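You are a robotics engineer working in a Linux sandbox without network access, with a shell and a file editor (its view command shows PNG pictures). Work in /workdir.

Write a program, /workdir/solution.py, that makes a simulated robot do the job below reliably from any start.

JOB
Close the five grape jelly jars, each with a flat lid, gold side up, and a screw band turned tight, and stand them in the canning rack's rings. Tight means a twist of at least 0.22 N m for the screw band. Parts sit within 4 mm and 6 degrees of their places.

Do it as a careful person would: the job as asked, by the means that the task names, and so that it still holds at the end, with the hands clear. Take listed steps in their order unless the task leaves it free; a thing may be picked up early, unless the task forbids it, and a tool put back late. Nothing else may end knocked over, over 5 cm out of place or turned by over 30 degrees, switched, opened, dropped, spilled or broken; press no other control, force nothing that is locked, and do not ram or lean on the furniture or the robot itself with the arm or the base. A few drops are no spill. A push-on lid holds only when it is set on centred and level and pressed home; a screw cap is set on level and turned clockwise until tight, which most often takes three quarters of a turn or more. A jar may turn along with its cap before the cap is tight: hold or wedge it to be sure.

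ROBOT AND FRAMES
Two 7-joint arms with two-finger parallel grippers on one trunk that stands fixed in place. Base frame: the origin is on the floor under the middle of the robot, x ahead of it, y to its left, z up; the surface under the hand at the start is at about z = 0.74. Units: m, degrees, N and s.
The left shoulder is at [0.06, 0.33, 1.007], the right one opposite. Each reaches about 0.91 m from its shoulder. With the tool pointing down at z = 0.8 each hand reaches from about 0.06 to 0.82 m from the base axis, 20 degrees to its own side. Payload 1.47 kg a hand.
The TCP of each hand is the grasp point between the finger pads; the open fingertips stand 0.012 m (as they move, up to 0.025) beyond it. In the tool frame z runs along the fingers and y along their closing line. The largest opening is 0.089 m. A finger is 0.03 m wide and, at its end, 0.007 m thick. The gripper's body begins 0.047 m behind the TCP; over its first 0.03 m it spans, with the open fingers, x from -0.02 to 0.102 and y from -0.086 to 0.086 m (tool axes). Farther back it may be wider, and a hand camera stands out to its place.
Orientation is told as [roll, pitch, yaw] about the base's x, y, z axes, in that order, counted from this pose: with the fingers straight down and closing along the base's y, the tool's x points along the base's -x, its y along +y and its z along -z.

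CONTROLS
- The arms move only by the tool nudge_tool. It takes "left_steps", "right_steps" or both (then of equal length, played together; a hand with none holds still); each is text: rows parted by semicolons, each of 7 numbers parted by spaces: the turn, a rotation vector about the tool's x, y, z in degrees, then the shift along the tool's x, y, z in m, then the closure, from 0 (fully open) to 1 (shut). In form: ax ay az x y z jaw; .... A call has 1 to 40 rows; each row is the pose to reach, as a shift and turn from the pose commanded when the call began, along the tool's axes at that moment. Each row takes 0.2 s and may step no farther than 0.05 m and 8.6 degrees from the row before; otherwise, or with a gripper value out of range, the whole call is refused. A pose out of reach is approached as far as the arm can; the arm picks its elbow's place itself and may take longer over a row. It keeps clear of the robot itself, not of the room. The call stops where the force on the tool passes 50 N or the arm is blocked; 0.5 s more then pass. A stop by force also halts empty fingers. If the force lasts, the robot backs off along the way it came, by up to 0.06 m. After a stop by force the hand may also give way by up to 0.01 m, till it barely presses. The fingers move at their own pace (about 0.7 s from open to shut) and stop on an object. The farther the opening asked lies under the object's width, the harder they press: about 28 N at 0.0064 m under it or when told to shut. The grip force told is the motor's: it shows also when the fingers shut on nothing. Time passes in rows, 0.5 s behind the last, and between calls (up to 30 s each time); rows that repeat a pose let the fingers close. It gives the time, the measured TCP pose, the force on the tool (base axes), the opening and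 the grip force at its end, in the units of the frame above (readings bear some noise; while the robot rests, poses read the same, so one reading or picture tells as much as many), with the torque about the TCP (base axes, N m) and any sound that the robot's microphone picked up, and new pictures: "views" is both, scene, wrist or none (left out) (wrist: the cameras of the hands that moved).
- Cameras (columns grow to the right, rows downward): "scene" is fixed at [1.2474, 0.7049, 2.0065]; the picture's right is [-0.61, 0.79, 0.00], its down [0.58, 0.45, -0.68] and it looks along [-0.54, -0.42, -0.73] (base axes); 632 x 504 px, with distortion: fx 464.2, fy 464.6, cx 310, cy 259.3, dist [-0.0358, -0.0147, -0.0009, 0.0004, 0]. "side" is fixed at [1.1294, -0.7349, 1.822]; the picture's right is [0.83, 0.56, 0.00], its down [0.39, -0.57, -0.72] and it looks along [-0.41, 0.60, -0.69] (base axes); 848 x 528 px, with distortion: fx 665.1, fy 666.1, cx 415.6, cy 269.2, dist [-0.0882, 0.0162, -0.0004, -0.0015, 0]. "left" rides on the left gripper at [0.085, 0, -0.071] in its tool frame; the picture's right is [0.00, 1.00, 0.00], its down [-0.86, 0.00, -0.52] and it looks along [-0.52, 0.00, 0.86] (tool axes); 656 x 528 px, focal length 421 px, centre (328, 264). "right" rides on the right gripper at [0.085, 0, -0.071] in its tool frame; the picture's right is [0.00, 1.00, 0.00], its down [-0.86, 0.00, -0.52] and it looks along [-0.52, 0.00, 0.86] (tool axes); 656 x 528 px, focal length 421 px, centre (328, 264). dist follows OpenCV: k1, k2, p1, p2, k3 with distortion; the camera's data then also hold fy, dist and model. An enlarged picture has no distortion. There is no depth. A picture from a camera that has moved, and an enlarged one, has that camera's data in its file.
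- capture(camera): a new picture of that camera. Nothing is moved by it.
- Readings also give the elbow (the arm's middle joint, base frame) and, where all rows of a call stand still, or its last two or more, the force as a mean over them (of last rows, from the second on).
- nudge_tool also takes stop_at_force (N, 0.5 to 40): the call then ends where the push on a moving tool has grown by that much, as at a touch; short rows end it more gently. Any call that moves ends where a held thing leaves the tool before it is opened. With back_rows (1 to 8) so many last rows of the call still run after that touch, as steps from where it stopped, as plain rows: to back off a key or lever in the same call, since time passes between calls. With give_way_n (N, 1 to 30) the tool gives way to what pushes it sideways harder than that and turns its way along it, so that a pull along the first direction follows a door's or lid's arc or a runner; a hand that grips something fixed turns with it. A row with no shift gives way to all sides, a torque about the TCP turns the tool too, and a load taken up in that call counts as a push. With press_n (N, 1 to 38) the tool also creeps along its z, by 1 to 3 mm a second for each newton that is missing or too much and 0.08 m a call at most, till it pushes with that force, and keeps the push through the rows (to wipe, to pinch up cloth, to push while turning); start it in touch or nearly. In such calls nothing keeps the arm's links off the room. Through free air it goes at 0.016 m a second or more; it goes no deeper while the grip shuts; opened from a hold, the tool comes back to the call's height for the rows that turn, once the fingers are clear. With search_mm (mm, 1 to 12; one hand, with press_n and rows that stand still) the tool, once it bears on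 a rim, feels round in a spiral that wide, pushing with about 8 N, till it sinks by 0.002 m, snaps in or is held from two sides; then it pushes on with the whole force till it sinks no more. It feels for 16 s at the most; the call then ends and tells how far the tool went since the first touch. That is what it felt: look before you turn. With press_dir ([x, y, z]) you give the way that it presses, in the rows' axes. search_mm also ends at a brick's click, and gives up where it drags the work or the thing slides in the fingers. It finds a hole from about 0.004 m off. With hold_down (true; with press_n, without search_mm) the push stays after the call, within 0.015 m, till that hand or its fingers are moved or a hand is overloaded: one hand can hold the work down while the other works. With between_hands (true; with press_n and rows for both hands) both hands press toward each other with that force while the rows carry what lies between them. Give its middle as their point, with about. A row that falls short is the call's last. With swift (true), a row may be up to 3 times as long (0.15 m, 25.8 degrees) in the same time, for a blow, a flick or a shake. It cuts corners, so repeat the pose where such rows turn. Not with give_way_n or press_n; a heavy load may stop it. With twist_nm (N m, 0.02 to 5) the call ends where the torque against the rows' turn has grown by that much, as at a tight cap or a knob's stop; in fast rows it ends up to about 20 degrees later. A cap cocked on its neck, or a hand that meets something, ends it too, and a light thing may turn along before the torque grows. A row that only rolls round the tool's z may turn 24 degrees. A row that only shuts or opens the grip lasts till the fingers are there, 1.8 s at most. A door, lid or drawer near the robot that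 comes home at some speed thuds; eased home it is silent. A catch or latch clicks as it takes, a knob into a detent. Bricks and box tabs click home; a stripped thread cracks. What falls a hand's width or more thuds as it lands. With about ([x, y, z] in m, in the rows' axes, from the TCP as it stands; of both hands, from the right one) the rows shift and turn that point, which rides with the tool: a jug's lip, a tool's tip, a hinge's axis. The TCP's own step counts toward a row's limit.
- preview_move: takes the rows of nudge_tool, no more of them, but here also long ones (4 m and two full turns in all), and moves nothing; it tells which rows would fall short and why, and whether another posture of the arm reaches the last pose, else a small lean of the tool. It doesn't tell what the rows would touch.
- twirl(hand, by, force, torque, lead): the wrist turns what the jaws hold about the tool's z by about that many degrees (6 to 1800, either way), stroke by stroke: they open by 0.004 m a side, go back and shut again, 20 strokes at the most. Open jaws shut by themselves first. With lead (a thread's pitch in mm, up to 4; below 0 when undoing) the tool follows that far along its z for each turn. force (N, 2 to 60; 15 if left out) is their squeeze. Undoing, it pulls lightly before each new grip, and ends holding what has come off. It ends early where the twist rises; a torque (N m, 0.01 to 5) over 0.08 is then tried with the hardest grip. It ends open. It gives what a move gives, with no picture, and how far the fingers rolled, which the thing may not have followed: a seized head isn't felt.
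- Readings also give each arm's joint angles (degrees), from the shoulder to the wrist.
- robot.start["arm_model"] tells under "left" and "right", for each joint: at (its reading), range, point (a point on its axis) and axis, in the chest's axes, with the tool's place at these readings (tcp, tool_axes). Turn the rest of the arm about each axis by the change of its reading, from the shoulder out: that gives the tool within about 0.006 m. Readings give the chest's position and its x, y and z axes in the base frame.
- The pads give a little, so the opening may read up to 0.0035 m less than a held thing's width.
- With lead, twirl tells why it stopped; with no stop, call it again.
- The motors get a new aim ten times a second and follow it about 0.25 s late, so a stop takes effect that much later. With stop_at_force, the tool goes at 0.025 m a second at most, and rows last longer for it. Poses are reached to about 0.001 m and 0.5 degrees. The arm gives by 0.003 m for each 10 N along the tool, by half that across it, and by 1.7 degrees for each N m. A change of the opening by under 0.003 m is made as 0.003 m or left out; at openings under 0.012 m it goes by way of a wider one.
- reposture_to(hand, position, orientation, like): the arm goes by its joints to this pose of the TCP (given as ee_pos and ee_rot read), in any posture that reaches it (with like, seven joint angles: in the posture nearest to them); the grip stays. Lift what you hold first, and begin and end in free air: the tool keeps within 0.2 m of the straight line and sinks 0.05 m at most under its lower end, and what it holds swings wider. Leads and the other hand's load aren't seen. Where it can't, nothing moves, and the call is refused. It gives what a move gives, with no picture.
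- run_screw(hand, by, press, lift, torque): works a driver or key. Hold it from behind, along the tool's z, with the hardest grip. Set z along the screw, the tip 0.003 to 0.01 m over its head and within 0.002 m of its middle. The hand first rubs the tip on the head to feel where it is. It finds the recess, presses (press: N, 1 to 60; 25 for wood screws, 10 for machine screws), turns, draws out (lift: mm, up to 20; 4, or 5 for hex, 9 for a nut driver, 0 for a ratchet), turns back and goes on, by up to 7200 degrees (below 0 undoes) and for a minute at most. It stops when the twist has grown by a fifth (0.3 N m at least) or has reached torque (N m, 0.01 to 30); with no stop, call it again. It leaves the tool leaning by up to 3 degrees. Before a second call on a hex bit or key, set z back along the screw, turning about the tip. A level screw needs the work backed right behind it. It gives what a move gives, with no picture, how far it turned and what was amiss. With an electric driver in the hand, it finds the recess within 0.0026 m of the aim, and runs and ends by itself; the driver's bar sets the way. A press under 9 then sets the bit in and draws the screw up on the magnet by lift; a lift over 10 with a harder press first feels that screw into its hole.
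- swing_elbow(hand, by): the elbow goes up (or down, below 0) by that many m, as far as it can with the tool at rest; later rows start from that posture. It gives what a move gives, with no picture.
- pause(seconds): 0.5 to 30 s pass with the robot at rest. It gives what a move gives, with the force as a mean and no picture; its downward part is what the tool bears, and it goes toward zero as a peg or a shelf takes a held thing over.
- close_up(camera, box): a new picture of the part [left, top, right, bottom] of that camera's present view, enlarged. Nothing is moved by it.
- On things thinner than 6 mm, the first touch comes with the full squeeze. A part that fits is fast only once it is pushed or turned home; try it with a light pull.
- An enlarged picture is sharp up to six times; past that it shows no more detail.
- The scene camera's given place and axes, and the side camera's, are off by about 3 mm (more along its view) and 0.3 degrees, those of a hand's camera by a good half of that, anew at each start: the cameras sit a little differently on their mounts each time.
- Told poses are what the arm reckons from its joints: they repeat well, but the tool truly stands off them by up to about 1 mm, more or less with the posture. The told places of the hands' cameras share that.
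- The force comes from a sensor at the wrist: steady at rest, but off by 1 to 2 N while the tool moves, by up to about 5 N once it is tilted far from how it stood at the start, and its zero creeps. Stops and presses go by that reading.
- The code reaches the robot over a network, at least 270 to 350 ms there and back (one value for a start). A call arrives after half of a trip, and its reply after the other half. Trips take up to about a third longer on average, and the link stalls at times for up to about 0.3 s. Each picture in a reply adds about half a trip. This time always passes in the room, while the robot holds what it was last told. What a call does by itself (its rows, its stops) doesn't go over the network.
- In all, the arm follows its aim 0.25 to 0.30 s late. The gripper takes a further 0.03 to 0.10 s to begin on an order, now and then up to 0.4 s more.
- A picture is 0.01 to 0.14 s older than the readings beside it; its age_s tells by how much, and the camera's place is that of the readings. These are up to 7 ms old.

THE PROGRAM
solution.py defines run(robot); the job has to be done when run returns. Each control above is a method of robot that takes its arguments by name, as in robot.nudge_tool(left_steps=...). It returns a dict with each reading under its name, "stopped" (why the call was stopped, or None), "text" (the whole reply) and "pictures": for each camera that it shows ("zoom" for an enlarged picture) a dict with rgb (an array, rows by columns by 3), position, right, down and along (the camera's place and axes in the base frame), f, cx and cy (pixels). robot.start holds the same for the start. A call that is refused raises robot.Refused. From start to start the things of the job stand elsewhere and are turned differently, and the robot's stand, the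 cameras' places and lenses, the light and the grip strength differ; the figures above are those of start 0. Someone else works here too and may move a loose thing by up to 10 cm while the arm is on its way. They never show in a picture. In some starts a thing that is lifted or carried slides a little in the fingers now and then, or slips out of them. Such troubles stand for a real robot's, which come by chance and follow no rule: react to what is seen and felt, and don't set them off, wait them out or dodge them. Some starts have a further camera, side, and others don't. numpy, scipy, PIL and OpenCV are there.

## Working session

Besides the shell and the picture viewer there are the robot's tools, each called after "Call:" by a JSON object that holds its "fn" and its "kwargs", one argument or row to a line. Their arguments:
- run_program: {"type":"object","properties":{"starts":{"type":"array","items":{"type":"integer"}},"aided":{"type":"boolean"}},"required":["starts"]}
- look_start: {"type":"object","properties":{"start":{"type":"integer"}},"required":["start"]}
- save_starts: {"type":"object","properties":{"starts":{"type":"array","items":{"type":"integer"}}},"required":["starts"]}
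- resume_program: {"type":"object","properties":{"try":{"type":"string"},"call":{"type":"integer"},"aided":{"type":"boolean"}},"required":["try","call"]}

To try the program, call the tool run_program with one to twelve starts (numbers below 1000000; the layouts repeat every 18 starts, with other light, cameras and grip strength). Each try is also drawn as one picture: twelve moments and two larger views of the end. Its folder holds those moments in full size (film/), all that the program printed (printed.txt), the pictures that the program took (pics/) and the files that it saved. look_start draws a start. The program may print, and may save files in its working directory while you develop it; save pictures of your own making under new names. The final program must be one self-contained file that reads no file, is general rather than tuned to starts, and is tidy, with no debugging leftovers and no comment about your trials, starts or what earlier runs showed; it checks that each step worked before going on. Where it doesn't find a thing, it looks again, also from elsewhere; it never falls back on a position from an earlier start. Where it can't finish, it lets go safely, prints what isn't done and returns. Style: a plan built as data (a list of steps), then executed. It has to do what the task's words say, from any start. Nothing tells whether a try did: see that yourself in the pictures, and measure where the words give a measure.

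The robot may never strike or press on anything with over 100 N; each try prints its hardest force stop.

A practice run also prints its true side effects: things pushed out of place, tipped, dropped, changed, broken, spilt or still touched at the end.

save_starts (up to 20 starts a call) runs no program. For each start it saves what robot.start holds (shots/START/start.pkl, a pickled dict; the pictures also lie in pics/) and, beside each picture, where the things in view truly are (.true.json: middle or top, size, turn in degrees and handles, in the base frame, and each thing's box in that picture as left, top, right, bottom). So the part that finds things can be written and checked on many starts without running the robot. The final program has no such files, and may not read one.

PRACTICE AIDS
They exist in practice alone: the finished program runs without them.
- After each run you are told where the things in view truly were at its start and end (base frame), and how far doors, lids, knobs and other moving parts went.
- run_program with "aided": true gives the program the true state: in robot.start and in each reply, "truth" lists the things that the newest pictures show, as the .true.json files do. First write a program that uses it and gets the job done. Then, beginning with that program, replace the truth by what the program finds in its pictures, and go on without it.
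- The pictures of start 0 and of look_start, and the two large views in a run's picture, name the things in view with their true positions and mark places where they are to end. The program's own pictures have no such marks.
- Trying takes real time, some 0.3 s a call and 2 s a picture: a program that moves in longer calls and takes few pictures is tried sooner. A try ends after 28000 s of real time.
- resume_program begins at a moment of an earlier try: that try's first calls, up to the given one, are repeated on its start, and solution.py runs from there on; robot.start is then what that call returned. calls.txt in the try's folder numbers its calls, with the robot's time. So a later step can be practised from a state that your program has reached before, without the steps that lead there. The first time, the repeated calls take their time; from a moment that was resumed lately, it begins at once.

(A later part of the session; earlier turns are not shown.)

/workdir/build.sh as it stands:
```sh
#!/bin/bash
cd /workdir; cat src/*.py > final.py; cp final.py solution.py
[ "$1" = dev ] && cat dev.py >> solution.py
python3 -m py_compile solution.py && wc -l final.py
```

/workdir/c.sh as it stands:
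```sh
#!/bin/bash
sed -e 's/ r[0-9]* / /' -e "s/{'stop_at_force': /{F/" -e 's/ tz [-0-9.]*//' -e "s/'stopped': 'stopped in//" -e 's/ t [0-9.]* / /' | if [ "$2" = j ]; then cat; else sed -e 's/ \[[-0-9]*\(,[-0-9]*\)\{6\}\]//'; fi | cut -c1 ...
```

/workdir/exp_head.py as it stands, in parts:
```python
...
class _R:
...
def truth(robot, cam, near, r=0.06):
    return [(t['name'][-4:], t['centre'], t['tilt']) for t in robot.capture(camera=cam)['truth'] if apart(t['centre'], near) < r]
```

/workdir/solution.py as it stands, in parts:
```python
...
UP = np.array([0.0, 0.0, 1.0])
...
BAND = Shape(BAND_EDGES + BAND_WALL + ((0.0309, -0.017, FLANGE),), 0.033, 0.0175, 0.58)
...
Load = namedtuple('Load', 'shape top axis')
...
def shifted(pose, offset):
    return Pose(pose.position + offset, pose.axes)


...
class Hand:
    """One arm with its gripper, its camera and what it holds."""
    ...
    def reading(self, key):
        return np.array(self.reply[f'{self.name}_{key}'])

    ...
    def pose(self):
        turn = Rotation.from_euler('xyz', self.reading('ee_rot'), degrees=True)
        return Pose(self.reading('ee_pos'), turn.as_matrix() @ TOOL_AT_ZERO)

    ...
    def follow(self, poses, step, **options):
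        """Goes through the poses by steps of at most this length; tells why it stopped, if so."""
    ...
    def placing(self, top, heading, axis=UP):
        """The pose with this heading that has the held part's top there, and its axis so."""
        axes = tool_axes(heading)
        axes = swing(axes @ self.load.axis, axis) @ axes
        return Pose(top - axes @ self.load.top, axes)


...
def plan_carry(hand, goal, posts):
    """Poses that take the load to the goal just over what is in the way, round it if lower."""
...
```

```bash
cd /workdir && grep -B16 -A3 "not under the band" runs/021_start2/log.txt | ./c.sh 150;  grep -E "^==|TROUBLE|FAULT|TRUTH|recovered" runs/021_start2/log.txt | cut -c1-150 | sed -n 6,60p | grep -v RECOVER
```

```text
173 nudge 1  [0.46,0.0843,0.8499] [0.3,0.1,-89.0] [0.0,0.2,-0.1] w 0.0737 0.0 r2 
174 nudge 4  [0.4602,0.0845,0.9007] [0.3,0.2,-89.0] [-0.2,0.5,-0.5] w 0.0737 0.1 r2 
   fit 175 lid [0.46   0.0837 0.8374] tilt 0.3 score 0.76 moved [-0.3 -0.9 -0.6] ERR [ 0.  -1.3 -0.6] 0
== set a band on jar 1 call 175 real 943 in calls 884
176 nudge 28  [0.4602,-0.1561,0.826] [0.2,-0.1,123.8] [-0.2,0.1,-0.1] w 0.0885 0.2 r12 
   fit 177 band [ 0.4578 -0.1562  0.7641] tilt 0.2 score 0.81 moved [-2.2 -0.2 -1.4] ERR [-0.2 -1.2 -1.4] 0
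178 nudge 3  [0.4575,-0.1555,0.7959] [0.2,0.3,133.3] [-0.6,0.2,0.1] w 0.0794 0.1 r4 
179 nudge 6 {F6} [0.4578,-0.1569,0.7714] [-0.1,-0.3,133.7] [-0.1,0.5,-0.2] w 0.0794 0.1 r3 
180 nudge 1  [0.4577,-0.157,0.7716] [-0.1,-0.3,133.7] [-0.2,0.2,-0.2] w 0.065 28.3 r6 
181 nudge 3  [0.4576,-0.1569,0.7864] [0.0,-0.3,133.7] [0.1,0.5,-0.5] w 0.065 27.8 r4 
182 nudge 30  [0.461,0.0356,0.9129] [-0.1,-0.4,-89.3] [-0.2,0.2,-0.6] w 0.0642 27.4 r22 
   fit 183 band [0.4613 0.0337 0.9111] tilt 0.1 score 0.78 moved [ 0.3 -1.4  5.7] ERR [ 0.3 -1.3 -1.4] 0
   lvl 184 lid [0.46   0.0839 0.8372] tilt 0.2 score 0.78 moved [-0.   0.3 -0.8] ERR [ 0.  -1.1 -0.8] 0
185 nudge 6  [0.4602,0.0859,0.8728] [0.0,-0.1,-88.8] [-0.2,0.3,-0.6] w 0.0642 26.4 r5 
186 nudge 3  [0.4597,0.0859,0.8608] [-0.2,-0.5,-89.3] [-0.1,0.7,-0.7] w 0.0642 26.4 r3 
187 nudge 14 {F4} [0.4597,0.086,0.8423] [0.0,-0.2,-89.2] [0.4,0.4,-0.7] w 0.0642 26.6 r8 
!!!! TROUBLE 187 the jar is not under the band
== RECOVER call 187 stage 3
188 nudge l 1  [0.4198,0.4298,1.0199] [-0.1,10.3,180.0] [-0.2,0.3,0.0] w 0.0889 0.0 
189 repos l 1  [0.4199,0.4298,1.0199] [-0.1,10.3,180.0] [-0.3,0.2,-0.1] w 0.0885 0.0 
== bring jar 1 to the work place call 40 real 239 in calls 203
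== FAULT before lay a lid on jar 1 call 63
   TRUTH after fault [(' jar', [0.461, 0.146, 0.788], 0)]
== lay a lid on jar 1 call 78 real 397 in calls 358
!!!! TROUBLE 89 the jar is not to be seen as it was left
   recovered stage 0 None
== bring jar 1 to the work place call 126 real 705 in calls 649
== lay a lid on jar 1 call 147 real 795 in calls 738
== centre the lid of jar 1 call 165 real 897 in calls 838
== set a band on jar 1 call 175 real 943 in calls 884
!!!! TROUBLE 187 the jar is not under the band
   recovered stage 1 Fit(top=array([0.46597167, 0.0872133 , 0.836     ]), axis=array([0., 0., 1.]), score=0.0)
== lay a lid on jar 1 call 203 real 1109 in calls 1045
!!!! TROUBLE 209 the fingers came down on something
   recovered stage 1 Fit(top=array([0.46592209, 0.08719152, 0.836     ]), axis=array([0., 0., 1.]), score=0.0)
== lay a lid on jar 1 call 220 real 1172 in calls 1105
!!!! TROUBLE 231 the right fingers did not close on their part
!!!! TROUBLE 244 a part is not where it was seen
   recovered stage 1 Fit(top=array([0.46574078, 0.08701765, 0.836     ]), axis=array([0., 0., 1.]), score=0.0)
== lay a lid on jar 1 call 255 real 1287 in calls 1212
== centre the lid of jar 1 call 272 real 1396 in calls 1319
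== set a band on jar 1 call 282 real 1428 in calls 1351
== tighten the band of jar 1 call 298 real 1503 in calls 1422
== stand jar 1 in the rack call 344 real 1748 in calls 1662
== bring jar 2 to the work place call 363 real 1850 in calls 1759
== lay a lid on jar 2 call 388 real 1935 in calls 1842
== centre the lid of jar 2 call 405 real 1985 in calls 1890
== FAULT before set a band on jar 2 call 415
   TRUTH after fault [(' lid', [0.33, 0.053, 0.002], 0), (' jar', [0.465, 0.178, 0.793], 14)]
== set a band on jar 2 call 431 real 2101 in calls 2005
!!!! TROUBLE 440 the jar is not to be seen as it was left
   recovered stage 0 None
== bring jar 2 to the work place call 473 real 2281 in calls 2171
== lay a lid on jar 2 call 494 real 2352 in calls 2240
== centre the lid of jar 2 call 519 real 2444 in calls 2328
== set a band on jar 2 call 529 real 2476 in calls 2360
== tighten the band of jar 2 call 544 real 2540 in calls 2420
== stand jar 2 in the rack call 584 real 2758 in calls 2634
!!!! TROUBLE 595 the rack is not where it was seen
   recovered stage 2 Fit(top=array([0.45334096, 0.12195329, 0.836     ]), axis=array([0., 0., 1.]), score=0.0)
== centre the lid of jar 2 call 611 real 2875 in calls 2745
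!!!! TROUBLE 616 the right fingers did not close on their part
!!!! TROUBLE 634 the band had to come off again
   recovered stage 4 Fit(top=array([0.46086204, 0.12056974, 0.836     ]), axis=array([0., 0., 1.]), score=0.0)
== tighten the band of jar 2 call 650 real 3032 in calls 2896
== stand jar 2 in the rack call 676 real 3141 in calls 3001
```

```bash
cd /workdir && grep -A13 "^190 " runs/021_start2/log.txt | ./c.sh 150; grep -E "^ +(fit|survey) (19[0-9]|20[0-9]|2[12][0-9]) " runs/021_start2/log.txt | cut -c1-200; echo; echo band seatings; for d in runs/021_start*; do awk '/^== /{s=$2} s=="set" && /stop_at_force.: 4/{split($10,a,","); printf "%s%s ", a[3], (/stopped/?"s":"-")}' $d/log.txt; done; echo; echo lids;  for d in runs/021_start*; do awk '/^== /{s=$2} s=="lay" && /stop_at_force.: 2.5/{split($10,a,","); printf "%s%s ", a[3], (/stopped/?"s":"-")}' $d/log.txt; done; echo; grep -A22 "^== RECOVER" runs/021_start3/log.txt | sed -n 8,52p | grep -v -E "repos|rack " | ./c.sh 150
```

```text
190 nudge 32  [0.462,-0.1571,0.8158] [-0.3,-0.2,123.9] [0.0,0.3,-0.6] w 0.0638 25.8 r19 
191 nudge 5 {F5} [0.4617,-0.1577,0.7972] [-0.3,-0.2,123.4] [-0.1,0.4,-0.6] w 0.0638 26.5 r5 
192 nudge 40 {F3.0} [0.4616,-0.1577,0.7682] [0.0,-0.6,123.5] [-0.3,0.1,-0.5] w 0.0638 25.8 r14 { row 22 (right hand): the force on the tool changed by
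193 nudge 1  [0.4616,-0.1576,0.7682] [0.0,-0.6,123.5] [-0.3,0.2,-0.5] w 0.0779 0.2 r10 
194 nudge 5  [0.4611,-0.1571,0.8483] [0.0,-0.6,123.5] [-0.2,-0.1,-0.7] w 0.0779 0.1 r3 
195 nudge 1  [0.4611,-0.157,0.8482] [0.0,-0.6,123.5] [-0.1,-0.1,-0.5] w 0.0889 0.1 r2 
196 nudge 9  [0.4612,-0.1565,0.9697] [0.0,-0.6,123.5] [-0.4,0.4,-0.7] w 0.0889 0.0 r4 
197 repos 1  [0.4202,-0.4307,1.0201] [-0.2,9.8,179.9] [-0.3,0.5,-0.3] w 0.0889 0.0 r4 
198 repos l 1  [0.569,0.0425,0.9899] [-0.1,30.8,-179.9] [-0.3,-0.1,0.0] w 0.0889 0.0 
   rack 199 [0.6291 0.0408 0.7395] 173.7 score 0.84 moved [ 0.1 -0.1 -0.4] ERR [ 0.1 -0.2 -0.5] -0.3
200 nudge l 12  [0.4601,0.0829,0.9106] [0.2,10.3,148.4] [-0.2,0.2,0.1] w 0.0889 0.1 
   fit 201 band [0.4652 0.0885 0.8286] tilt 3.8 score 0.58 moved [  5.2   4.6 -17.9] ERR [  4.2 245.   63.1] 0
   fit 201 lid [0.462  0.0898 0.8181] tilt 5.0 score 0.59 moved [  2.    5.8 -17.9] ERR [-94.  -99.4  68.1] 16
   fit 201 jar [0.466  0.0872 0.836 ] tilt 0.6 score 0.79 moved [6.  3.3 0. ] ERR [ 0.5 -0.9  0. ] 0
   fit 201 band [0.4652 0.0885 0.8286] tilt 3.8 score 0.58 moved [  5.2   4.6 -17.9] ERR [  4.2 245.   63.1] 0
   fit 201 lid [0.462  0.0898 0.8181] tilt 5.0 score 0.59 moved [  2.    5.8 -17.9] ERR [-94.  -99.4  68.1] 16
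   fit 201 jar [0.466  0.0872 0.836 ] tilt 0.6 score 0.79 moved [6.  3.3 0. ] ERR [ 0.5 -0.9  0. ] 0
   survey 205 ('lid', [(622, -243), (622, -334), (701, -198), (702, -287), (556, 183)]) ('band', [(541, -289), (460, -245), (463, -157), (539, -199), (462, -336)])
   fit 207 lid [0.5554 0.1874 0.7498] tilt 15.3 score 0.7 moved [ -0.6   4.4 -10.2] ERR [-0.6 -1.1 -0.1] 16
   fit 218 band [0.4647 0.0875 0.8285] tilt 3.1 score 0.56 moved [ -1.3   0.3 -18. ] ERR [  4.2 244.6  63.1] 0
   fit 218 lid [0.4618 0.0893 0.818 ] tilt 5.1 score 0.6 moved [ -4.2   2.1 -18. ] ERR [-94.2 -99.8  68. ] 16
   fit 218 jar [0.4659 0.0872 0.8356] tilt 0.9 score 0.8 moved [-0.  -0.  -0.4] ERR [ 0.6 -1.  -0.4] 0
   survey 223 ('lid', [(701, -198), (622, -243), (622, -334), (700, -286), (557, 183)]) ('band', [(541, -289), (460, -245), (540, -200), (463, -158), (462, -336)])
   fit 225 lid [0.5555 0.1875 0.7495] tilt 16.0 score 0.67 moved [ -1.5   4.5 -10.5] ERR [-0.5 -1.  -0.4] 16

band seatings
-88.3]s -88.4]s -86.6]s -86.5]s -88.2]s -88.3]s -88.6]s -83.9]s -93.2]s -92.9]s -84.9]s -86.9]s -89.2]- -89.4]s -86.7]s -88.5]s -88.3]- -88.5]s -88.9]s -87.0]s -80.8]s -82.1]s -82.0]s -87.5]s 
lids
-88.6]s -88.3]s -88.2]s -86.4]s -86.4]s -88.8]s -88.7]s -84.0]s -82.6]s -93.2]s -93.1]s -85.0]s -85.1]s -86.8]s -89.1]s -88.6]s -86.9]s -86.7]s -88.5]s -88.2]- -88.2]s -88.9]s -86.5]s -81.1]s -81.8]s -81.5]s -88.1]s 
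135 nudge l 11  [0.4842,0.1205,0.9107] [-0.1,10.1,153.5] [-0.1,0.1,0.4] w 0.0888 0.1 
   fit 136 band [0.4962 0.1306 0.8633] tilt 19.2 score 0.17 moved [11.9 11.2 16.8] ERR [  9.7 -36.1  18.3] 0
   fit 136 lid [0.496  0.1153 0.8358] tilt 0.7 score 0.1 moved [11.6 -4.  -0.2] ERR [ 11.  -53.7  -2.2] 0
   fit 136 jar [0.4917 0.1231 0.8415] tilt 2.2 score 0.08 moved [7.4 3.8 5.5] ERR [  7.4 -44.2   5.5] 0
137 nudge l 5  [0.4842,0.1205,0.9703] [-0.1,10.1,153.5] [-0.2,0.4,0.2] w 0.0888 0.0 
140 nudge l 11  [0.4832,0.1708,0.9128] [0.0,9.8,159.5] [-0.2,0.3,0.3] w 0.0888 0.0 
   fit 141 band [0.4845 0.1694 0.8455] tilt 0.1 score 0.81 moved [ 1.5 -0.6 -2.7] ERR [-0.5  0.4  0. ] 0
142 nudge l 5  [0.4827,0.1702,0.9696] [0.0,10.0,159.5] [0.2,0.1,-0.1] w 0.0888 0.1 
144 nudge 21  [0.4843,0.1689,0.9041] [0.1,0.0,-130.3] [0.6,0.1,-0.3] w 0.0885 0.1 r11 
   fit 145 band [0.4848 0.1684 0.8453] tilt 0.2 score 0.79 moved [ 0.3 -1.1 -0.2] ERR [-0.2 -0.6 -0.2] 0
--
== RECOVER call 150 stage 4
151 nudge l 1  [0.4203,0.43,1.0202] [0.0,10.1,179.8] [0.1,0.0,0.4] w 0.0888 0.1 
153 nudge 21  [0.5054,-0.0075,0.815] [0.3,0.1,-144.1] [0.2,0.1,0.0] w 0.0651 21.2 r16 
154 nudge 5 {F5} [0.5073,-0.0069,0.7987] [0.3,0.0,-144.6] [0.7,0.2,0.0] w 0.0651 20.6 r4 
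155 nudge 40 {F3.0} [0.5069,-0.0064,0.7725] [0.2,0.0,-144.3] [0.6,0.2,0.5] w 0.0651 21.3 r15 { row 20 (right hand): the force on the tool changed by a
156 nudge 1  [0.5068,-0.0065,0.7724] [0.2,0.0,-144.3] [0.5,0.0,0.2] w 0.0795 0.1 r4 
157 nudge 5  [0.5065,-0.0071,0.8525] [0.2,0.0,-144.3] [0.5,0.3,-0.1] w 0.0795 0.0 r3 
158 nudge 1  [0.5065,-0.0071,0.8525] [0.2,0.0,-144.3] [0.5,0.3,-0.2] w 0.0885 0.1 r2 
159 nudge 8  [0.5066,-0.007,0.97] [0.2,0.0,-144.3] [0.2,0.0,0.0] w 0.0885 0.1 r3 
163 nudge l 9  [0.4845,0.1674,0.9109] [-0.2,10.1,159.3] [0.3,0.5,0.1] w 0.0888 0.0 
   fit 164 band [0.492  0.1591 0.8409] tilt 6.7 score 0.43 moved [  7.4 -10.4  -5.6] ERR [-16.1 166.   75.5] 0
   fit 164 lid [0.49   0.1562 0.839 ] tilt 1.4 score 0.56 moved [  5.5 -13.2   3. ] ERR [-2.   1.2 -1. ] 0
   fit 164 jar [0.4944 0.1624 0.854 ] tilt 17.3 score 0.33 moved [ 9.9 -7.  18. ] ERR [  3.  -19.8  20.2] 0
165 nudge l 5  [0.4849,0.1673,0.97] [-0.2,10.1,159.3] [0.2,0.5,0.0] w 0.0888 0.0 
167 nudge l 11  [0.4904,0.1589,0.8979] [0.8,-0.9,177.9] [0.1,0.9,0.3] w 0.0888 0.0 
   fit 168 lid [0.491  0.1554 0.8407] tilt 1.1 score 0.79 moved [ 0.9 -0.8  1.7] ERR [-1.1  0.4  0.7] 0
169 nudge l 3  [0.4902,0.1555,0.8726] [-0.1,-0.3,178.0] [0.1,0.5,-0.1] w 0.078 0.1 
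170 nudge l 14 {F6} [0.4912,0.1549,0.8521] [-0.3,-0.1,178.2] [0.6,0.3,1.1] w 0.078 0.3 { row 7 (left hand): the force on the tool changed by as much a
--
== RECOVER call 170 stage 2
171 nudge l 1  [0.4909,0.1554,0.8517] [-0.2,0.0,178.2] [0.2,0.6,0.0] w 0.0888 0.1 
172 nudge l 8  [0.4906,0.1554,0.9703] [-0.2,0.1,178.2] [0.1,0.5,0.0] w 0.0888 0.1 
```

```bash
cd /workdir && cat > seat.py <<'EOF'
import re,sys,glob
for d in sorted(glob.glob('runs/%s_start*'%sys.argv[1])):
    L=open(d+'/log.txt').read().split('\n'); step=''; out=[]; off=None; lo=[]
    for i,l in enumerate(L):
        if l.startswith('== '): step=l.split()[1]
        m=re.match(r"\d+ nudge r \d+ (\{.*?\})? ?t \S+ \[(.*?)\] \[.*?\] \[(.*?)\]",l)
        if m: z=float(m[2].split(',')[2]); fz=m[3].split(',')[2]
        f=re.match(r' +fit \d+ (band|lid) \[(.*?)\]',l)
        if f and z>0.88 and L[i+1].startswith('   lvl'): off=float(f[2].split()[2])-z
        if m and m[1] and off is not None and step=='set' and m[1][-3:] in (' 4}',' 5}'): out.append('%.1f%s(%s)'%((z+off-0.836)*1e3,'' if 'stopped' in l else '-',fz)); off=None
        if m and m[1] and off is not None and step=='lay' and m[1][-4:]=='2.5}': lo.append('%.1f%s(%s)'%((z+off-0.836)*1e3,'' if 'stopped' in l else '-',fz)); off=None
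    print(d[9:],'band',*out,'| lid',*lo)
EOF
python3 seat.py 021; python3 seat.py 019 | head -6; cat exp_head.py | head -30; grep -E "^ *18[5-9] " runs/021_start2/calls.txt | cut -c1-80
```

```text
start0 band 9.9(0.7) 9.7(0.3) | lid 8.8(0.7) 7.5(0.5) 7.3(0.5)
start1 band 9.4(0.3) 9.6(0.5) | lid 6.9(0.1) 3.9(0.7)
start10 band 8.1(0.2) 17.1(-0.4) 8.3(-0.2) | lid 5.6(0.5) 4.8(-0.3)
start13 band 8.7(0.3) | lid 5.0(0.5) 5.3(0.7)
start14 band 10.2(0.6) 9.4(0.8) | lid 5.3(0.6) 6.2(0.8)
start16 band 8.7(0.2) 8.8(0.3) | lid 7.5(0.4) 7.5(0.4)
start2 band 4.5-(-0.7) 8.4(0.2) 8.5(0.2) | lid 6.1(0.0) 5.3(-0.1) 5.5(0.3)
start3 band 9.1(0.7) | lid 6.4(0.9)
start5 band 4.1-(-0.4) 9.3(0.0) 9.1(0.2) | lid -1.1-(-0.3) 6.1(0.3) 5.1(-0.1)
start6 band 12.6(0.9) 10.6(1.0) | lid 6.6(0.6) 2.1(0.5)
start8 band 8.2(0.5) 8.1(0.6) | lid 6.5(0.4) 7.1(0.5)
start9 band | lid 2.6(0.7)
start1 band 8.9-(0.3) 9.2(0.3) 9.2-(1.6) 9.5-(2.3) 9.2-(1.7) | lid
start10 band 8.5-(-0.8) 8.9-(0.4) 8.5-(-0.5) 8.4-(0.5) 8.2-(-0.3) | lid
start11 band 5.3-(-1.2) 8.6-(0.4) 8.3-(0.4) 8.5(0.5) 8.1-(0.9) | lid
start12 band 9.0-(1.4) 9.3(-0.8) 9.2(-0.1) 9.4-(1.8) 9.3-(-0.5) | lid
start13 band 8.6-(0.2) 8.1(0.4) 8.3-(-0.9) 9.1-(-0.1) 8.5-(-0.3) | lid
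start15 band 8.5-(-0.1) 8.8(0.5) 8.7-(-1.3) 8.6-(0.0) 8.7-(0.4) | lid

np.set_printoptions(legacy='1.25', suppress=True, linewidth=220, precision=4)
class _R:
    def __init__(s, r):
        s._r = r; s.Refused = r.Refused; s.start = dict(r.start); pics = {}
        for n in ('left', 'right'): pics[n] = r.capture(camera=n)['pictures'][n]
        s.start['pictures'] = pics; s.start.setdefault('chest position', [0, 0, 1.007])
    def __getattr__(s, n): return getattr(s._r, n)
def truth(robot, cam, near, r=0.06):
    return [(t['name'][-4:], t['centre'], t['tilt']) for t in robot.capture(camera=cam)['truth'] if apart(t['centre'], near) < r]
185 423.6 s nudge_tool
186 425.1 s nudge_tool
187 428.9 s nudge_tool
188 429.9 s nudge_tool
189 430.9 s reposture_to
```

```bash
cd /workdir && ./build.sh >/dev/null && cat exp_head.py >> solution.py && cat >> solution.py <<'EOF'
def run(robot):
    r = _R(robot); h = Hand(r, 'right'); h.opening = 0.0
    def show(tag):
        print(tag, h.pose.position, h.reading('wrist_force'), h.reading('width'), truth(r, 'right', [0.46, 0.085], 0.05))
    show('at187')
    for k in range(6):
        h.follow([shifted(h.pose, 0.005 * UP)], 0.005); show('up')
    r.capture(camera='scene')
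EOF
```

```text
(no output)
```

Call:
{"fn": "resume_program", "kwargs": {
  "try": "021_start2",
  "call": 187,
  "aided": true
}}

```text
start 2: the program ran to its end; ended at 443 s after 16 calls; force stops 0; side effects: jl band0 is still touched; picture: runs/022_start2/film.png
truly, at the start (base frame, m): canning rack middle [0.629, 0.041, 0.771], turned 84.0 degrees; grape jelly jar middle [0.497, 0.416, 0.796], turned 73.0 degrees; flat lid middle [0.62, -0.153, 0.758], turned -89.0 degrees; grape jelly jar middle [0.467, 0.249, 0.796], turned 88.0 degrees; flat lid middle [0.621, -0.243, 0.758], turned -89.0 degrees; grape jelly jar middle [0.56, 0.32, 0.796], turned -90.0 degrees; flat lid middle [0.622, -0.333, 0.758], turned -89.0 degrees; grape jelly jar middle [0.672, 0.425, 0.796], turned 160.0 degrees; flat lid middle [0.701, -0.198, 0.758], turned -89.0 degrees; grape jelly jar middle [0.638, 0.24, 0.796], turned -98.0 degrees; flat lid middle [0.702, -0.288, 0.758], turned -89.0 degrees; screw band middle [0.458, -0.155, 0.757], turned -89.0 degrees; screw band middle [0.459, -0.245, 0.757], turned -89.0 degrees; screw band middle [0.46, -0.335, 0.757], turned -89.0 degrees; screw band middle [0.538, -0.199, 0.757], turned -89.0 degrees; screw band middle [0.539, -0.289, 0.757], turned -89.0 degrees
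truly, at the end (base frame, m): canning rack middle [0.629, 0.041, 0.771], turned 84.0 degrees; grape jelly jar middle [0.497, 0.416, 0.796], turned 73.0 degrees; flat lid middle [0.46, 0.086, 0.836], turned -62.0 degrees; grape jelly jar middle [0.46, 0.086, 0.788], turned 68.0 degrees; flat lid middle [0.621, -0.243, 0.758], turned -89.0 degrees; grape jelly jar middle [0.56, 0.32, 0.796], turned -90.0 degrees; flat lid middle [0.622, -0.333, 0.758], turned -89.0 degrees; grape jelly jar middle [0.672, 0.425, 0.796], turned 160.0 degrees; flat lid middle [0.701, -0.198, 0.758], turned -89.0 degrees; grape jelly jar middle [0.638, 0.24, 0.796], turned -98.0 degrees; flat lid middle [0.702, -0.288, 0.758], turned -89.0 degrees; screw band middle [0.46, 0.085, 0.867], turned 46.0 degrees; screw band middle [0.459, -0.245, 0.757], turned -89.0 degrees; screw band middle [0.46, -0.335, 0.757], turned -89.0 degrees; screw band middle [0.538, -0.199, 0.757], turned -89.0 degrees; screw band middle [0.539, -0.289, 0.757], turned -89.0 degrees
at187 [0.4598 0.086  0.8424] [ 0.4  0.4 -0.7] 0.0642 [(' lid', [0.46, 0.085, 0.836], 0), (' jar', [0.46, 0.085, 0.788], 0), ('band', [0.46, 0.085, 0.837], 0)]
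up [0.4596 0.0866 0.8483] [-0.1  0.3 -0.6] 0.0642 [(' lid', [0.46, 0.086, 0.836], 0), (' jar', [0.46, 0.086, 0.788], 0), ('band', [0.46, 0.085, 0.843], 0)]
up [0.4596 0.0862 0.8528] [-0.3  0.1 -0.4] 0.0642 [(' lid', [0.46, 0.086, 0.836], 0), (' jar', [0.46, 0.086, 0.788], 0), ('band', [0.46, 0.085, 0.848], 0)]
up [0.4598 0.0861 0.8575] [ 0.2  0.4 -0.6] 0.0642 [(' lid', [0.46, 0.086, 0.836], 0), (' jar', [0.46, 0.086, 0.788], 0), ('band', [0.46, 0.085, 0.852], 0)]
up [0.4596 0.0858 0.863 ] [-0.2  0.1 -0.5] 0.0642 [(' lid', [0.46, 0.086, 0.836], 0), (' jar', [0.46, 0.086, 0.788], 0), ('band', [0.46, 0.085, 0.858], 0)]
up [0.4598 0.086  0.8677] [-0.1  0.4 -0.6] 0.0642 [(' lid', [0.46, 0.086, 0.836], 0), (' jar', [0.46, 0.086, 0.788], 0), ('band', [0.46, 0.085, 0.863], 0)]
up [0.4597 0.0865 0.8722] [-0.2  0.  -0.6] 0.0642 [(' lid', [0.46, 0.086, 0.836], 0), (' jar', [0.46, 0.086, 0.788], 0), ('band', [0.46, 0.085, 0.867], 0)]
```

```bash
cd /workdir && ./build.sh >/dev/null && cat exp_head.py >> solution.py && cat >> solution.py <<'EOF'
def run(robot):
    r = _R(robot); h = Hand(r, 'right'); h.opening = 0.0
    def show(tag):
        print(tag, h.pose.position, h.reading('wrist_force'), h.reading('width'), truth(r, 'right', [0.46, 0.085], 0.05))
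    h.load = Load(BAND, np.array([0, 0, 0.02]), -UP); h.clamped = 0.0642
    posts = np.array([[0.46, 0.0839, 0.8465, 0.034]])
    goal = h.placing(np.array([0.462, -0.157, 0.7955]), 30.0)
    P = plan_carry(h, goal, posts); print(np.array([p.position for p in P[:12]]).T)
    h.follow(P[:1], 0.025); show('up fast')
    h.follow(P[1:8], 0.025); show('aside')
EOF
```

```text
(no output)
```

Call:
{"fn": "resume_program", "kwargs": {
  "try": "021_start2",
  "call": 187,
  "aided": true
}}

```text
start 2: the program ran to its end; ended at 437 s after 6 calls; force stops 0; side effects: jl band0 is still touched; picture: runs/023_start2/film.png
truly, at the start (base frame, m): canning rack middle [0.629, 0.041, 0.771], turned 84.0 degrees; grape jelly jar middle [0.497, 0.416, 0.796], turned 73.0 degrees; flat lid middle [0.62, -0.153, 0.758], turned -89.0 degrees; grape jelly jar middle [0.467, 0.249, 0.796], turned 88.0 degrees; flat lid middle [0.621, -0.243, 0.758], turned -89.0 degrees; grape jelly jar middle [0.56, 0.32, 0.796], turned -90.0 degrees; flat lid middle [0.622, -0.333, 0.758], turned -89.0 degrees; grape jelly jar middle [0.672, 0.425, 0.796], turned 160.0 degrees; flat lid middle [0.701, -0.198, 0.758], turned -89.0 degrees; grape jelly jar middle [0.638, 0.24, 0.796], turned -98.0 degrees; flat lid middle [0.702, -0.288, 0.758], turned -89.0 degrees; screw band middle [0.458, -0.155, 0.757], turned -89.0 degrees; screw band middle [0.459, -0.245, 0.757], turned -89.0 degrees; screw band middle [0.46, -0.335, 0.757], turned -89.0 degrees; screw band middle [0.538, -0.199, 0.757], turned -89.0 degrees; screw band middle [0.539, -0.289, 0.757], turned -89.0 degrees
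truly, at the end (base frame, m): canning rack middle [0.629, 0.04, 0.771], turned 83.0 degrees; grape jelly jar middle [0.497, 0.416, 0.796], turned 73.0 degrees; flat lid middle [0.584, 0.189, 0.749], turned -26.0 degrees; grape jelly jar middle [0.501, 0.153, 0.771], turned -54.0 degrees; flat lid middle [0.621, -0.243, 0.758], turned -89.0 degrees; grape jelly jar middle [0.56, 0.32, 0.796], turned -90.0 degrees; flat lid middle [0.622, -0.333, 0.758], turned -89.0 degrees; grape jelly jar middle [0.672, 0.425, 0.796], turned 160.0 degrees; flat lid middle [0.701, -0.198, 0.758], turned -89.0 degrees; grape jelly jar middle [0.638, 0.24, 0.796], turned -98.0 degrees; flat lid middle [0.702, -0.288, 0.758], turned -89.0 degrees; screw band middle [0.606, -0.045, 0.795], turned 13.0 degrees; screw band middle [0.459, -0.245, 0.757], turned -89.0 degrees; screw band middle [0.46, -0.335, 0.757], turned -89.0 degrees; screw band middle [0.538, -0.199, 0.757], turned -89.0 degrees; screw band middle [0.539, -0.289, 0.757], turned -89.0 degrees
[[ 0.4598  0.4949  0.5279  0.557   0.5805  0.597   0.6056  0.6057  0.5975  0.5813  0.5582  0.5294]
 [ 0.086   0.0676  0.0492  0.0308  0.0123 -0.0062 -0.0248 -0.0435 -0.0623 -0.0811 -0.1    -0.119 ]
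 [ 0.8981  0.8981  0.8981  0.8981  0.8805  0.8005  0.7996  0.7996  0.7996  0.7996  0.7995  0.8155]]
up fast [0.4595 0.0863 0.8978] [ 0.   0.4 -0.4] 0.0642 [('band', [0.46, 0.085, 0.893], 0)]
aside [ 0.6062 -0.0435  0.8006] [ 0.1  0.7 -0.3] 0.0642 []
```

```bash
cd /workdir && awk '/^== stand jar 2/{c++} c==1' runs/021_start2/log.txt | sed -n '2,62p' | grep -v -E "repos|0.4[12][0-9]*,-?0.4[23]" | ./c.sh 150
```

```text
   rack 587 [0.6281 0.0422 0.7398] 171.8 score 0.83 moved [-0.1 -0.   0.8] ERR [ 0.1  0.2 -0.2] -0.2
588 nudge l 12  [0.4587,0.1184,0.8995] [0.2,0.1,152.0] [-0.4,0.4,0.0] w 0.0889 0.1 
   fit 589 band [0.4591 0.1168 0.8386] tilt 0.5 score 0.79 moved [ 0.1 -0.9 -1.4] ERR [ 0.1 -1.1 -0.9] 0
590 nudge l 3  [0.4589,0.1167,0.8707] [0.2,0.1,152.0] [-0.7,0.6,0.1] w 0.0802 0.0 
591 nudge l 10 {F6} [0.4586,0.1173,0.8303] [-0.1,-0.3,151.7] [-0.7,0.5,0.0] w 0.0802 0.0 
592 nudge l 1  [0.4595,0.1172,0.8308] [0.0,-0.3,151.7] [-0.7,0.7,0.6] w 0.0654 27.6 
593 nudge l 3  [0.4602,0.1172,0.8477] [-0.1,-0.1,151.8] [0.4,2.5,2.7] w 0.0657 27.6 
594 nudge l 16  [0.6935,0.0762,0.8763] [-0.4,-0.5,118.1] [-0.5,1.6,-3.9] w 0.0657 27.8 
   rack 595 [0.6333 0.0488 0.7408] 175.8 score 0.27 moved [5.1 6.6 1. ] ERR [-39.7  18.8   0.8] 20.8
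!!!! TROUBLE 595 the rack is not where it was seen
== RECOVER call 595 stage 5
596 nudge l 16  [0.4599,0.1197,0.8914] [0.1,-0.9,152.1] [-0.8,0.4,-3.6] w 0.0657 27.9 
597 nudge l 5 {F5} [0.4605,0.1196,0.8723] [0.1,-0.2,152.6] [-0.6,0.5,-3.9] w 0.0657 27.6 
598 nudge l 40 {F3.0} [0.4607,0.1198,0.8512] [0.1,-0.1,152.6] [-1.0,0.3,-2.7] w 0.0657 28.0 { row 17 (left hand): the force on the tool changed by as 
599 nudge l 1  [0.4609,0.1197,0.8515] [0.1,-0.1,152.6] [-0.8,0.3,0.0] w 0.0794 0.0 
600 nudge l 5  [0.4603,0.1203,0.9313] [0.1,-0.1,152.6] [-0.7,0.4,0.1] w 0.0794 0.0 
601 nudge l 1  [0.4603,0.1203,0.9311] [0.1,-0.1,152.6] [-0.8,0.4,0.0] w 0.0885 0.1 
602 nudge l 4  [0.4603,0.1204,0.9699] [0.1,-0.1,152.6] [-0.7,0.4,0.2] w 0.0885 0.0 
604 nudge 1  [0.4298,-0.2996,1.0201] [0.1,0.2,-170.1] [-0.6,-0.6,-0.2] w 0.0889 0.1 r2 
   rack 607 [0.6351 0.0491 0.7396] 175.8 score 0.14 moved [ 7.   6.9 -0.2] ERR [-37.9  20.1  -0.4] 20.8
608 nudge l 11  [0.4592,0.1177,0.9114] [0.0,10.0,151.8] [-0.7,0.6,0.2] w 0.0885 0.1 
   fit 609 band [0.447  0.1268 0.8439] tilt 6.6 score 0.46 moved [-12.    9.   -2.6] ERR [ 5.1 -3.7  4.5] 0
   fit 609 lid [0.4477 0.1261 0.8472] tilt 8.8 score 0.56 moved [-11.2   8.3  11.2] ERR [ 6.5 -3.7  9.2] 0
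   fit 609 jar [0.447  0.1288 0.8505] tilt 6.5 score 0.39 moved [-12.   11.   14.5] ERR [ 1.2 -4.8 14.8] 0
610 nudge l 5  [0.4595,0.1174,0.9702] [0.0,10.0,151.8] [-0.8,0.1,0.0] w 0.0885 0.1 
   recovered stage 2 Fit(top=array([0.45334096, 0.12195329, 0.836     ]), axis=array([0., 0., 1.]), score=0.0)
== centre the lid of jar 2 call 611 real 2875 in calls 2745
612 nudge 18  [0.4539,0.1224,0.869] [0.1,0.2,-176.3] [-0.6,-0.1,-0.2] w 0.0821 0.1 r6 
613 nudge 5 {F6} [0.4533,0.1235,0.8526] [-0.3,0.2,-175.7] [-1.3,0.3,3.6] w 0.0828 1.6 r5 
614 nudge 1  [0.4546,0.1242,0.8621] [-0.5,0.2,-175.7] [-0.8,0.1,2.3] w 0.0521 1.0 r8 { row 1 (right hand): the held thing left the tool; the commanded
615 nudge 1  [0.4551,0.1238,0.8617] [-0.5,0.3,-175.7] [-0.6,-0.7,2.3] w 0.0524 0.1 r5 
616 nudge 1  [0.4556,0.123,0.8619] [-0.3,0.2,-175.7] [-0.9,-1.6,3.1] w 0.0498 1.2 r4 
!!!! TROUBLE 616 the right fingers did not close on their part
== RECOVER call 616 stage 2
619 nudge 1  [0.4546,0.1239,0.8603] [-0.5,0.3,-175.7] [-0.5,-0.1,-0.3] w 0.0635 0.0 r3 
620 nudge 8  [0.4543,0.1238,0.9706] [-0.5,0.4,-175.7] [-0.4,0.0,-0.1] w 0.0635 0.1 r5 
   rack 623 [0.6731 0.0291 0.7399] 155.4 score 0.82 moved [ 0.1 -0.2 -0. ] ERR [ 0.1  0.1 -0.1] 0.4
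624 nudge l 11  [0.4542,0.1215,0.9107] [0.3,10.2,152.0] [-0.6,0.2,0.0] w 0.0885 0.1 
   fit 625 band [0.4415 0.1276 0.8389] tilt 0.3 score 0.8 moved [-11.9   5.7  -7.6] ERR [ 0.5 -0.4 -0.6] 0
626 nudge l 5  [0.4536,0.1221,0.9705] [0.3,10.3,152.0] [-0.4,0.1,-0.1] w 0.0885 0.0 
628 nudge 18  [0.4443,0.1279,0.8958] [0.5,-0.1,-130.2] [-0.6,-0.4,-0.2] w 0.0889 0.1 r7 
   fit 629 band [0.4411 0.1273 0.8382] tilt 0.5 score 0.77 moved [-0.3 -0.3 -0.7] ERR [ 0.2 -0.7 -1.3] 0
630 nudge 3  [0.4405,0.1273,0.8699] [0.0,-0.1,-129.7] [-0.9,-0.2,-0.2] w 0.0794 0.1 r3 
631 nudge 6 {F6} [0.4415,0.1273,0.8457] [-0.1,0.3,-129.8] [-0.3,-0.3,-0.3] w 0.0794 0.0 r2 
632 nudge 1  [0.4412,0.1277,0.846] [0.0,0.4,-129.7] [-0.8,0.0,-0.4] w 0.0654 27.9 r5 
633 nudge 3  [0.442,0.1276,0.8609] [-0.1,0.3,-129.8] [-1.0,-0.3,-4.3] w 0.0654 27.4 r3 
634 nudge 2  [0.4416,0.127,0.8704] [-0.1,0.3,-129.8] [-0.3,-0.2,-4.1] w 0.0654 28.5 r3 
!!!! TROUBLE 634 the band had to come off again
== RECOVER call 634 stage 4
```

```bash
cd /workdir && grep -E "TROUBLE|FAULT|TRUTH|survey.*lid" runs/021_start13/log.txt | cut -c1-215 | sed -n 2,14p; grep -B1 "not where it was seen" runs/021_start13/log.txt | grep fit | cut -c1-150; echo; grep -B4 "did not reach its aim" runs/021_start14/log.txt | ./c.sh 150; echo;  grep -E -B3 "TROUBLE" runs/021_start10/log.txt | ./c.sh 140 | head -20
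```

```text
== FAULT before lay a lid on jar 1 call 59
   survey 61 ('lid', [(669, -135), (669, -46), (669, 44), (749, -1), (749, -90)]) ('band', [(587, -1), (518, -183), (530, 105), (586, -91), (507, -47)])
   FAULT drop from [0.492 0.141 0.885]
   TRUTH after drop [(' lid', [0.469, 0.128, 0.742], 180), (' jar', [0.486, 0.2, 0.788], 0), ('band', [0.532, 0.107, 0.753], 8), ('band', [0.517, -0.183, 0.755], 11)]
!!!! TROUBLE 74 something slipped in the right hand
   survey 96 ('lid', [(669, -135), (669, -45), (749, -90), (749, 0)]) ('band', [(587, 0), (532, 102), (518, -183), (507, -46), (586, -91)])
   survey 231 ('lid', [(669, -135), (749, -90), (749, -1)]) ('band', [(587, -1), (518, -183), (506, -46), (587, -89)])
== FAULT before set a band on jar 2 call 259
   FAULT drop from [0.485 0.167 0.905]
   TRUTH after drop [(' lid', [0.469, 0.128, 0.742], 180), (' lid', [0.479, 0.217, 0.836], 0), (' jar', [0.479, 0.216, 0.788], 0), ('band', [0.517, -0.183, 0.755], 11), ('band', [0.515, 0.015, 0.757], 180)]
!!!! TROUBLE 271 something slipped in the right hand
   survey 305 ('lid', [(669, -135), (749, -90)]) ('band', [(518, -182), (586, -91), (510, -52), (517, 9), (477, 124)])
!!!! TROUBLE 307 a part is not where it was seen
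   fit 307 band [0.4707 0.1301 0.7477] tilt 6.3 score 0.33 moved [ -6.3   6.1 -17.8] ERR [-43.9 115.9 -17.8] 180
   fit 342 band [0.5143 0.0146 0.7655] tilt 2.0 score 0.47 moved [-1.7 -0.4  0. ] ERR [-0.4 -0.5  0. ] 180
   fit 377 band [0.5146 0.016  0.7681] tilt 0.9 score 0.5 moved [-1.4  2.   2.6] ERR [-0.4  1.1  2.6] 180
   fit 412 band [0.5153 0.0158 0.767 ] tilt 0.2 score 0.48 moved [-0.7  0.8  1.5] ERR [0.3 0.8 1.5] 180
   fit 447 band [0.5146 0.0155 0.7669] tilt 0.1 score 0.51 moved [-1.4  0.5  1.4] ERR [-0.4  0.5  1.4] 180

96 nudge 1  [0.4738,0.0451,0.8602] [-1.7,0.7,177.4] [0.3,5.9,11.7] w 0.0541 5.4 r4 
97 nudge 1  [0.4741,0.0458,0.8611] [-1.8,0.4,177.3] [0.3,6.2,12.9] w 0.0512 5.3 r4 
98 nudge 1  [0.474,0.0456,0.8608] [-1.8,0.3,177.3] [0.0,0.4,0.2] w 0.0653 0.1 r4 
99 nudge 20  [0.4707,0.032,0.8597] [-0.3,-1.8,-93.3] [0.1,0.4,0.4] w 0.0819 0.1 r8 
!!!! TROUBLE 99 the right hand did not reach its aim

78 nudge 1  [0.4933,0.1217,0.8556] [-0.7,1.1,-88.8] [-0.2,-0.8,-0.1] w 0.0732 0.1 r3 
79 nudge 4  [0.4937,0.1218,0.9159] [-0.7,1.2,-88.7] [-0.2,-0.8,-0.3] w 0.0732 0.0 r3 
   fit 80 lid [0.4955 0.1197 0.8386] tilt 5.6 score 0.75 moved [8.2 1.5 0.6] ERR [-0.3 -0.3 -0.3] 6
!!!! TROUBLE 80 the lid does not lie on the jar
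--
99 nudge 1  [0.4922,0.1185,0.8507] [0.1,0.0,-88.8] [-0.2,-1.1,-0.2] w 0.0736 0.0 r7 
100 nudge 4  [0.4919,0.1187,0.901] [0.1,0.0,-88.8] [-0.1,-0.9,-0.2] w 0.0736 0.0 r5 
   fit 101 lid [0.4876 0.1258 0.8383] tilt 4.6 score 0.75 moved [-4.2  7.2  0.3] ERR [-0.4 -0.  -0.7] 6
!!!! TROUBLE 101 the lid does not lie on the jar
--
123 nudge 1  [0.4912,0.1229,0.8589] [0.0,0.2,-178.8] [-0.3,-1.5,2.7] w 0.0564 0.7 r6 
124 nudge 1  [0.4913,0.1231,0.8599] [-0.2,0.2,-178.7] [0.4,-0.8,3.7] w 0.0532 0.6 r4 
125 nudge 1  [0.4913,0.1234,0.8607] [-0.4,0.1,-178.7] [0.1,-1.1,5.3] w 0.0491 0.5 r8 
!!!! TROUBLE 125 the right fingers did not close on their part
--
144 nudge 1  [0.4914,0.122,0.8505] [-0.4,0.0,-88.6] [0.0,-1.0,-0.3] w 0.0736 0.1 r3 
145 nudge 4  [0.4904,0.1221,0.9] [-0.4,0.1,-88.6] [-0.2,-1.2,-0.5] w 0.0736 0.1 r3 
   fit 146 lid [0.4884 0.1298 0.8386] tilt 4.6 score 0.78 moved [-3.   7.8  0.6] ERR [-0.6 -0.1 -0.4] 6
!!!! TROUBLE 146 the lid does not lie on the jar
--
```

```bash
cd /workdir && grep -E "^(9[0-8]|13[5-9]|14[0-3]|15[6-9]|16[0-6]) |^ +(fit (8[89]|9[01]|13[2-5]|15[3-6]|16[67]) (lid|jar)|recovered)" runs/021_start10/log.txt | grep -v repos | ./c.sh 130 | sed -n 1,48p
```

```text
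   fit 89 lid [0.4962 0.119  0.8401] tilt 5.4 score 0.73 moved [8.9 0.8 4.1] ERR [ 0.4 -1.   1.2] 6
   fit 89 jar [0.4993 0.1128 0.8516] tilt 12.9 score 0.28 moved [12.  -5.4 15.6] ERR [ 6.7  4.5 16.8] 0
90 nudge l 5  [0.4864,0.1184,0.9705] [0.2,9.9,153.7] [0.3,-0.2,-0.1] w 0.0888 0.1 
   recovered stage 2 Fit(top=array([0.49176348, 0.11859458, 0.836     ]), axis=array([0., 0., 1.]), score=0.0)
92 nudge 18  [0.4914,0.1185,0.8712] [-0.1,-0.1,-178.9] [-0.3,-0.8,0.0] w 0.0825 0.1 r10 
93 nudge 6 {F6} [0.4915,0.1182,0.8497] [-0.1,-0.1,-178.9] [-0.2,-0.7,0.0] w 0.0825 0.2 r6 
94 nudge 1  [0.4917,0.1179,0.8502] [0.0,-0.1,-179.0] [-0.3,-1.4,0.1] w 0.0596 16.7 r9 
95 nudge 1  [0.4916,0.1189,0.8502] [0.0,-0.1,-179.0] [-0.3,-0.8,-0.3] w 0.0736 0.0 r5 
96 nudge 20  [0.4919,0.1181,0.8691] [0.2,0.0,-88.8] [-0.1,-0.9,0.0] w 0.0816 0.2 r14 
97 nudge 5 {F6} [0.4919,0.119,0.8502] [0.2,0.0,-88.9] [-0.2,-0.9,0.0] w 0.0816 0.1 r5 
98 nudge 1  [0.4915,0.119,0.8517] [-0.3,0.0,-88.8] [-2.4,-1.6,2.6] w 0.0596 16.7 r7 
   recovered stage 2 Fit(top=array([0.490105  , 0.12176055, 0.836     ]), axis=array([0., 0., 1.]), score=0.0)
   fit 134 lid [0.4926 0.1221 0.8387] tilt 1.3 score 0.66 moved [2.5 0.3 2.7] ERR [-0.3 -0.9 -0.3] 3
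   fit 134 jar [0.4991 0.1178 0.854 ] tilt 11.5 score 0.28 moved [ 9. -4. 18.] ERR [ 0.6 -3.9 19. ] 0
135 nudge l 5  [0.4902,0.1225,0.9695] [-0.2,9.8,154.3] [0.0,-0.1,0.0] w 0.0888 0.0 
   recovered stage 2 Fit(top=array([0.49137471, 0.12192255, 0.836     ]), axis=array([0., 0., 1.]), score=0.0)
137 nudge 18  [0.4914,0.1217,0.8696] [0.2,0.2,-178.9] [-0.1,-1.4,-0.2] w 0.082 0.0 r9 
138 nudge 5 {F6} [0.4921,0.1218,0.8499] [-0.3,0.2,-178.3] [-0.1,-1.2,-0.2] w 0.082 0.0 r5 
139 nudge 1  [0.4924,0.1222,0.8506] [0.0,-0.3,-178.4] [0.2,-2.9,0.2] w 0.0596 17.0 r6 
140 nudge 1  [0.4912,0.1224,0.8497] [-0.1,-0.3,-178.4] [-0.1,-1.1,-0.3] w 0.0736 0.1 r4 
141 nudge 20  [0.4914,0.1219,0.8701] [0.4,0.1,-88.6] [0.0,-1.2,-0.3] w 0.0816 0.0 r9 
142 nudge 6 {F6} [0.491,0.1216,0.8503] [-0.1,0.1,-88.7] [-0.2,-1.1,-0.3] w 0.0816 0.0 r4 
143 nudge 1  [0.4913,0.122,0.8505] [-0.4,0.0,-88.6] [-1.9,-1.4,0.0] w 0.0596 16.9 r6 
   fit 155 lid [0.4895 0.1289 0.8407] tilt 5.7 score 0.72 moved [-1.9  7.   4.7] ERR [ 0.5 -0.9  1.7] 6
   fit 155 jar [0.4953 0.1215 0.854 ] tilt 21.8 score 0.28 moved [ 3.9 -0.5 18. ] ERR [-4.7 13.5 21.4] 0
156 nudge l 5  [0.4911,0.1222,0.9706] [0.1,10.2,154.2] [0.0,-0.2,0.1] w 0.0888 0.0 
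   recovered stage 2 Fit(top=array([0.4904434 , 0.12541444, 0.836     ]), axis=array([0., 0., 1.]), score=0.0)
158 nudge 18  [0.4895,0.1249,0.8694] [0.1,0.2,-178.3] [0.1,-1.1,-0.3] w 0.0816 0.0 r8 
159 nudge 5 {F6} [0.4906,0.1258,0.8503] [0.1,0.2,-178.2] [0.1,-0.8,-0.1] w 0.0816 0.1 r3 
160 nudge 1  [0.4912,0.1254,0.8509] [0.1,0.3,-178.3] [-0.4,-2.2,2.6] w 0.0596 17.1 r6 
161 nudge 1  [0.4907,0.1254,0.8498] [0.1,0.2,-178.3] [0.1,-0.9,-0.3] w 0.0732 0.0 r4 
162 nudge 20  [0.4909,0.1245,0.8704] [-0.2,0.3,-88.5] [0.1,-0.9,-0.2] w 0.0825 0.1 r9 
163 nudge 6 {F6} [0.489,0.1258,0.8492] [-0.1,-0.2,-88.5] [0.1,-0.8,-0.1] w 0.0825 0.1 r5 
164 nudge 1  [0.4894,0.1262,0.8495] [0.1,-0.2,-88.4] [-0.5,-1.0,-0.2] w 0.0596 17.0 r6 
165 nudge 1  [0.4894,0.1262,0.85] [0.1,-0.1,-88.5] [-0.1,-0.8,-0.2] w 0.0732 0.1 r4 
166 nudge 4  [0.4895,0.1259,0.8997] [0.1,-0.1,-88.4] [0.0,-1.0,-0.3] w 0.0732 0.0 r4 
   fit 167 lid [0.4889 0.1257 0.8372] tilt 1.0 score 0.73 moved [-1.6  0.3 -0.8] ERR [-0.1 -0.3 -0.8] 0
   recovered stage 2 Fit(top=array([0.49297883, 0.12364568, 0.836     ]), axis=array([0., 0., 1.]), score=0.0)
```

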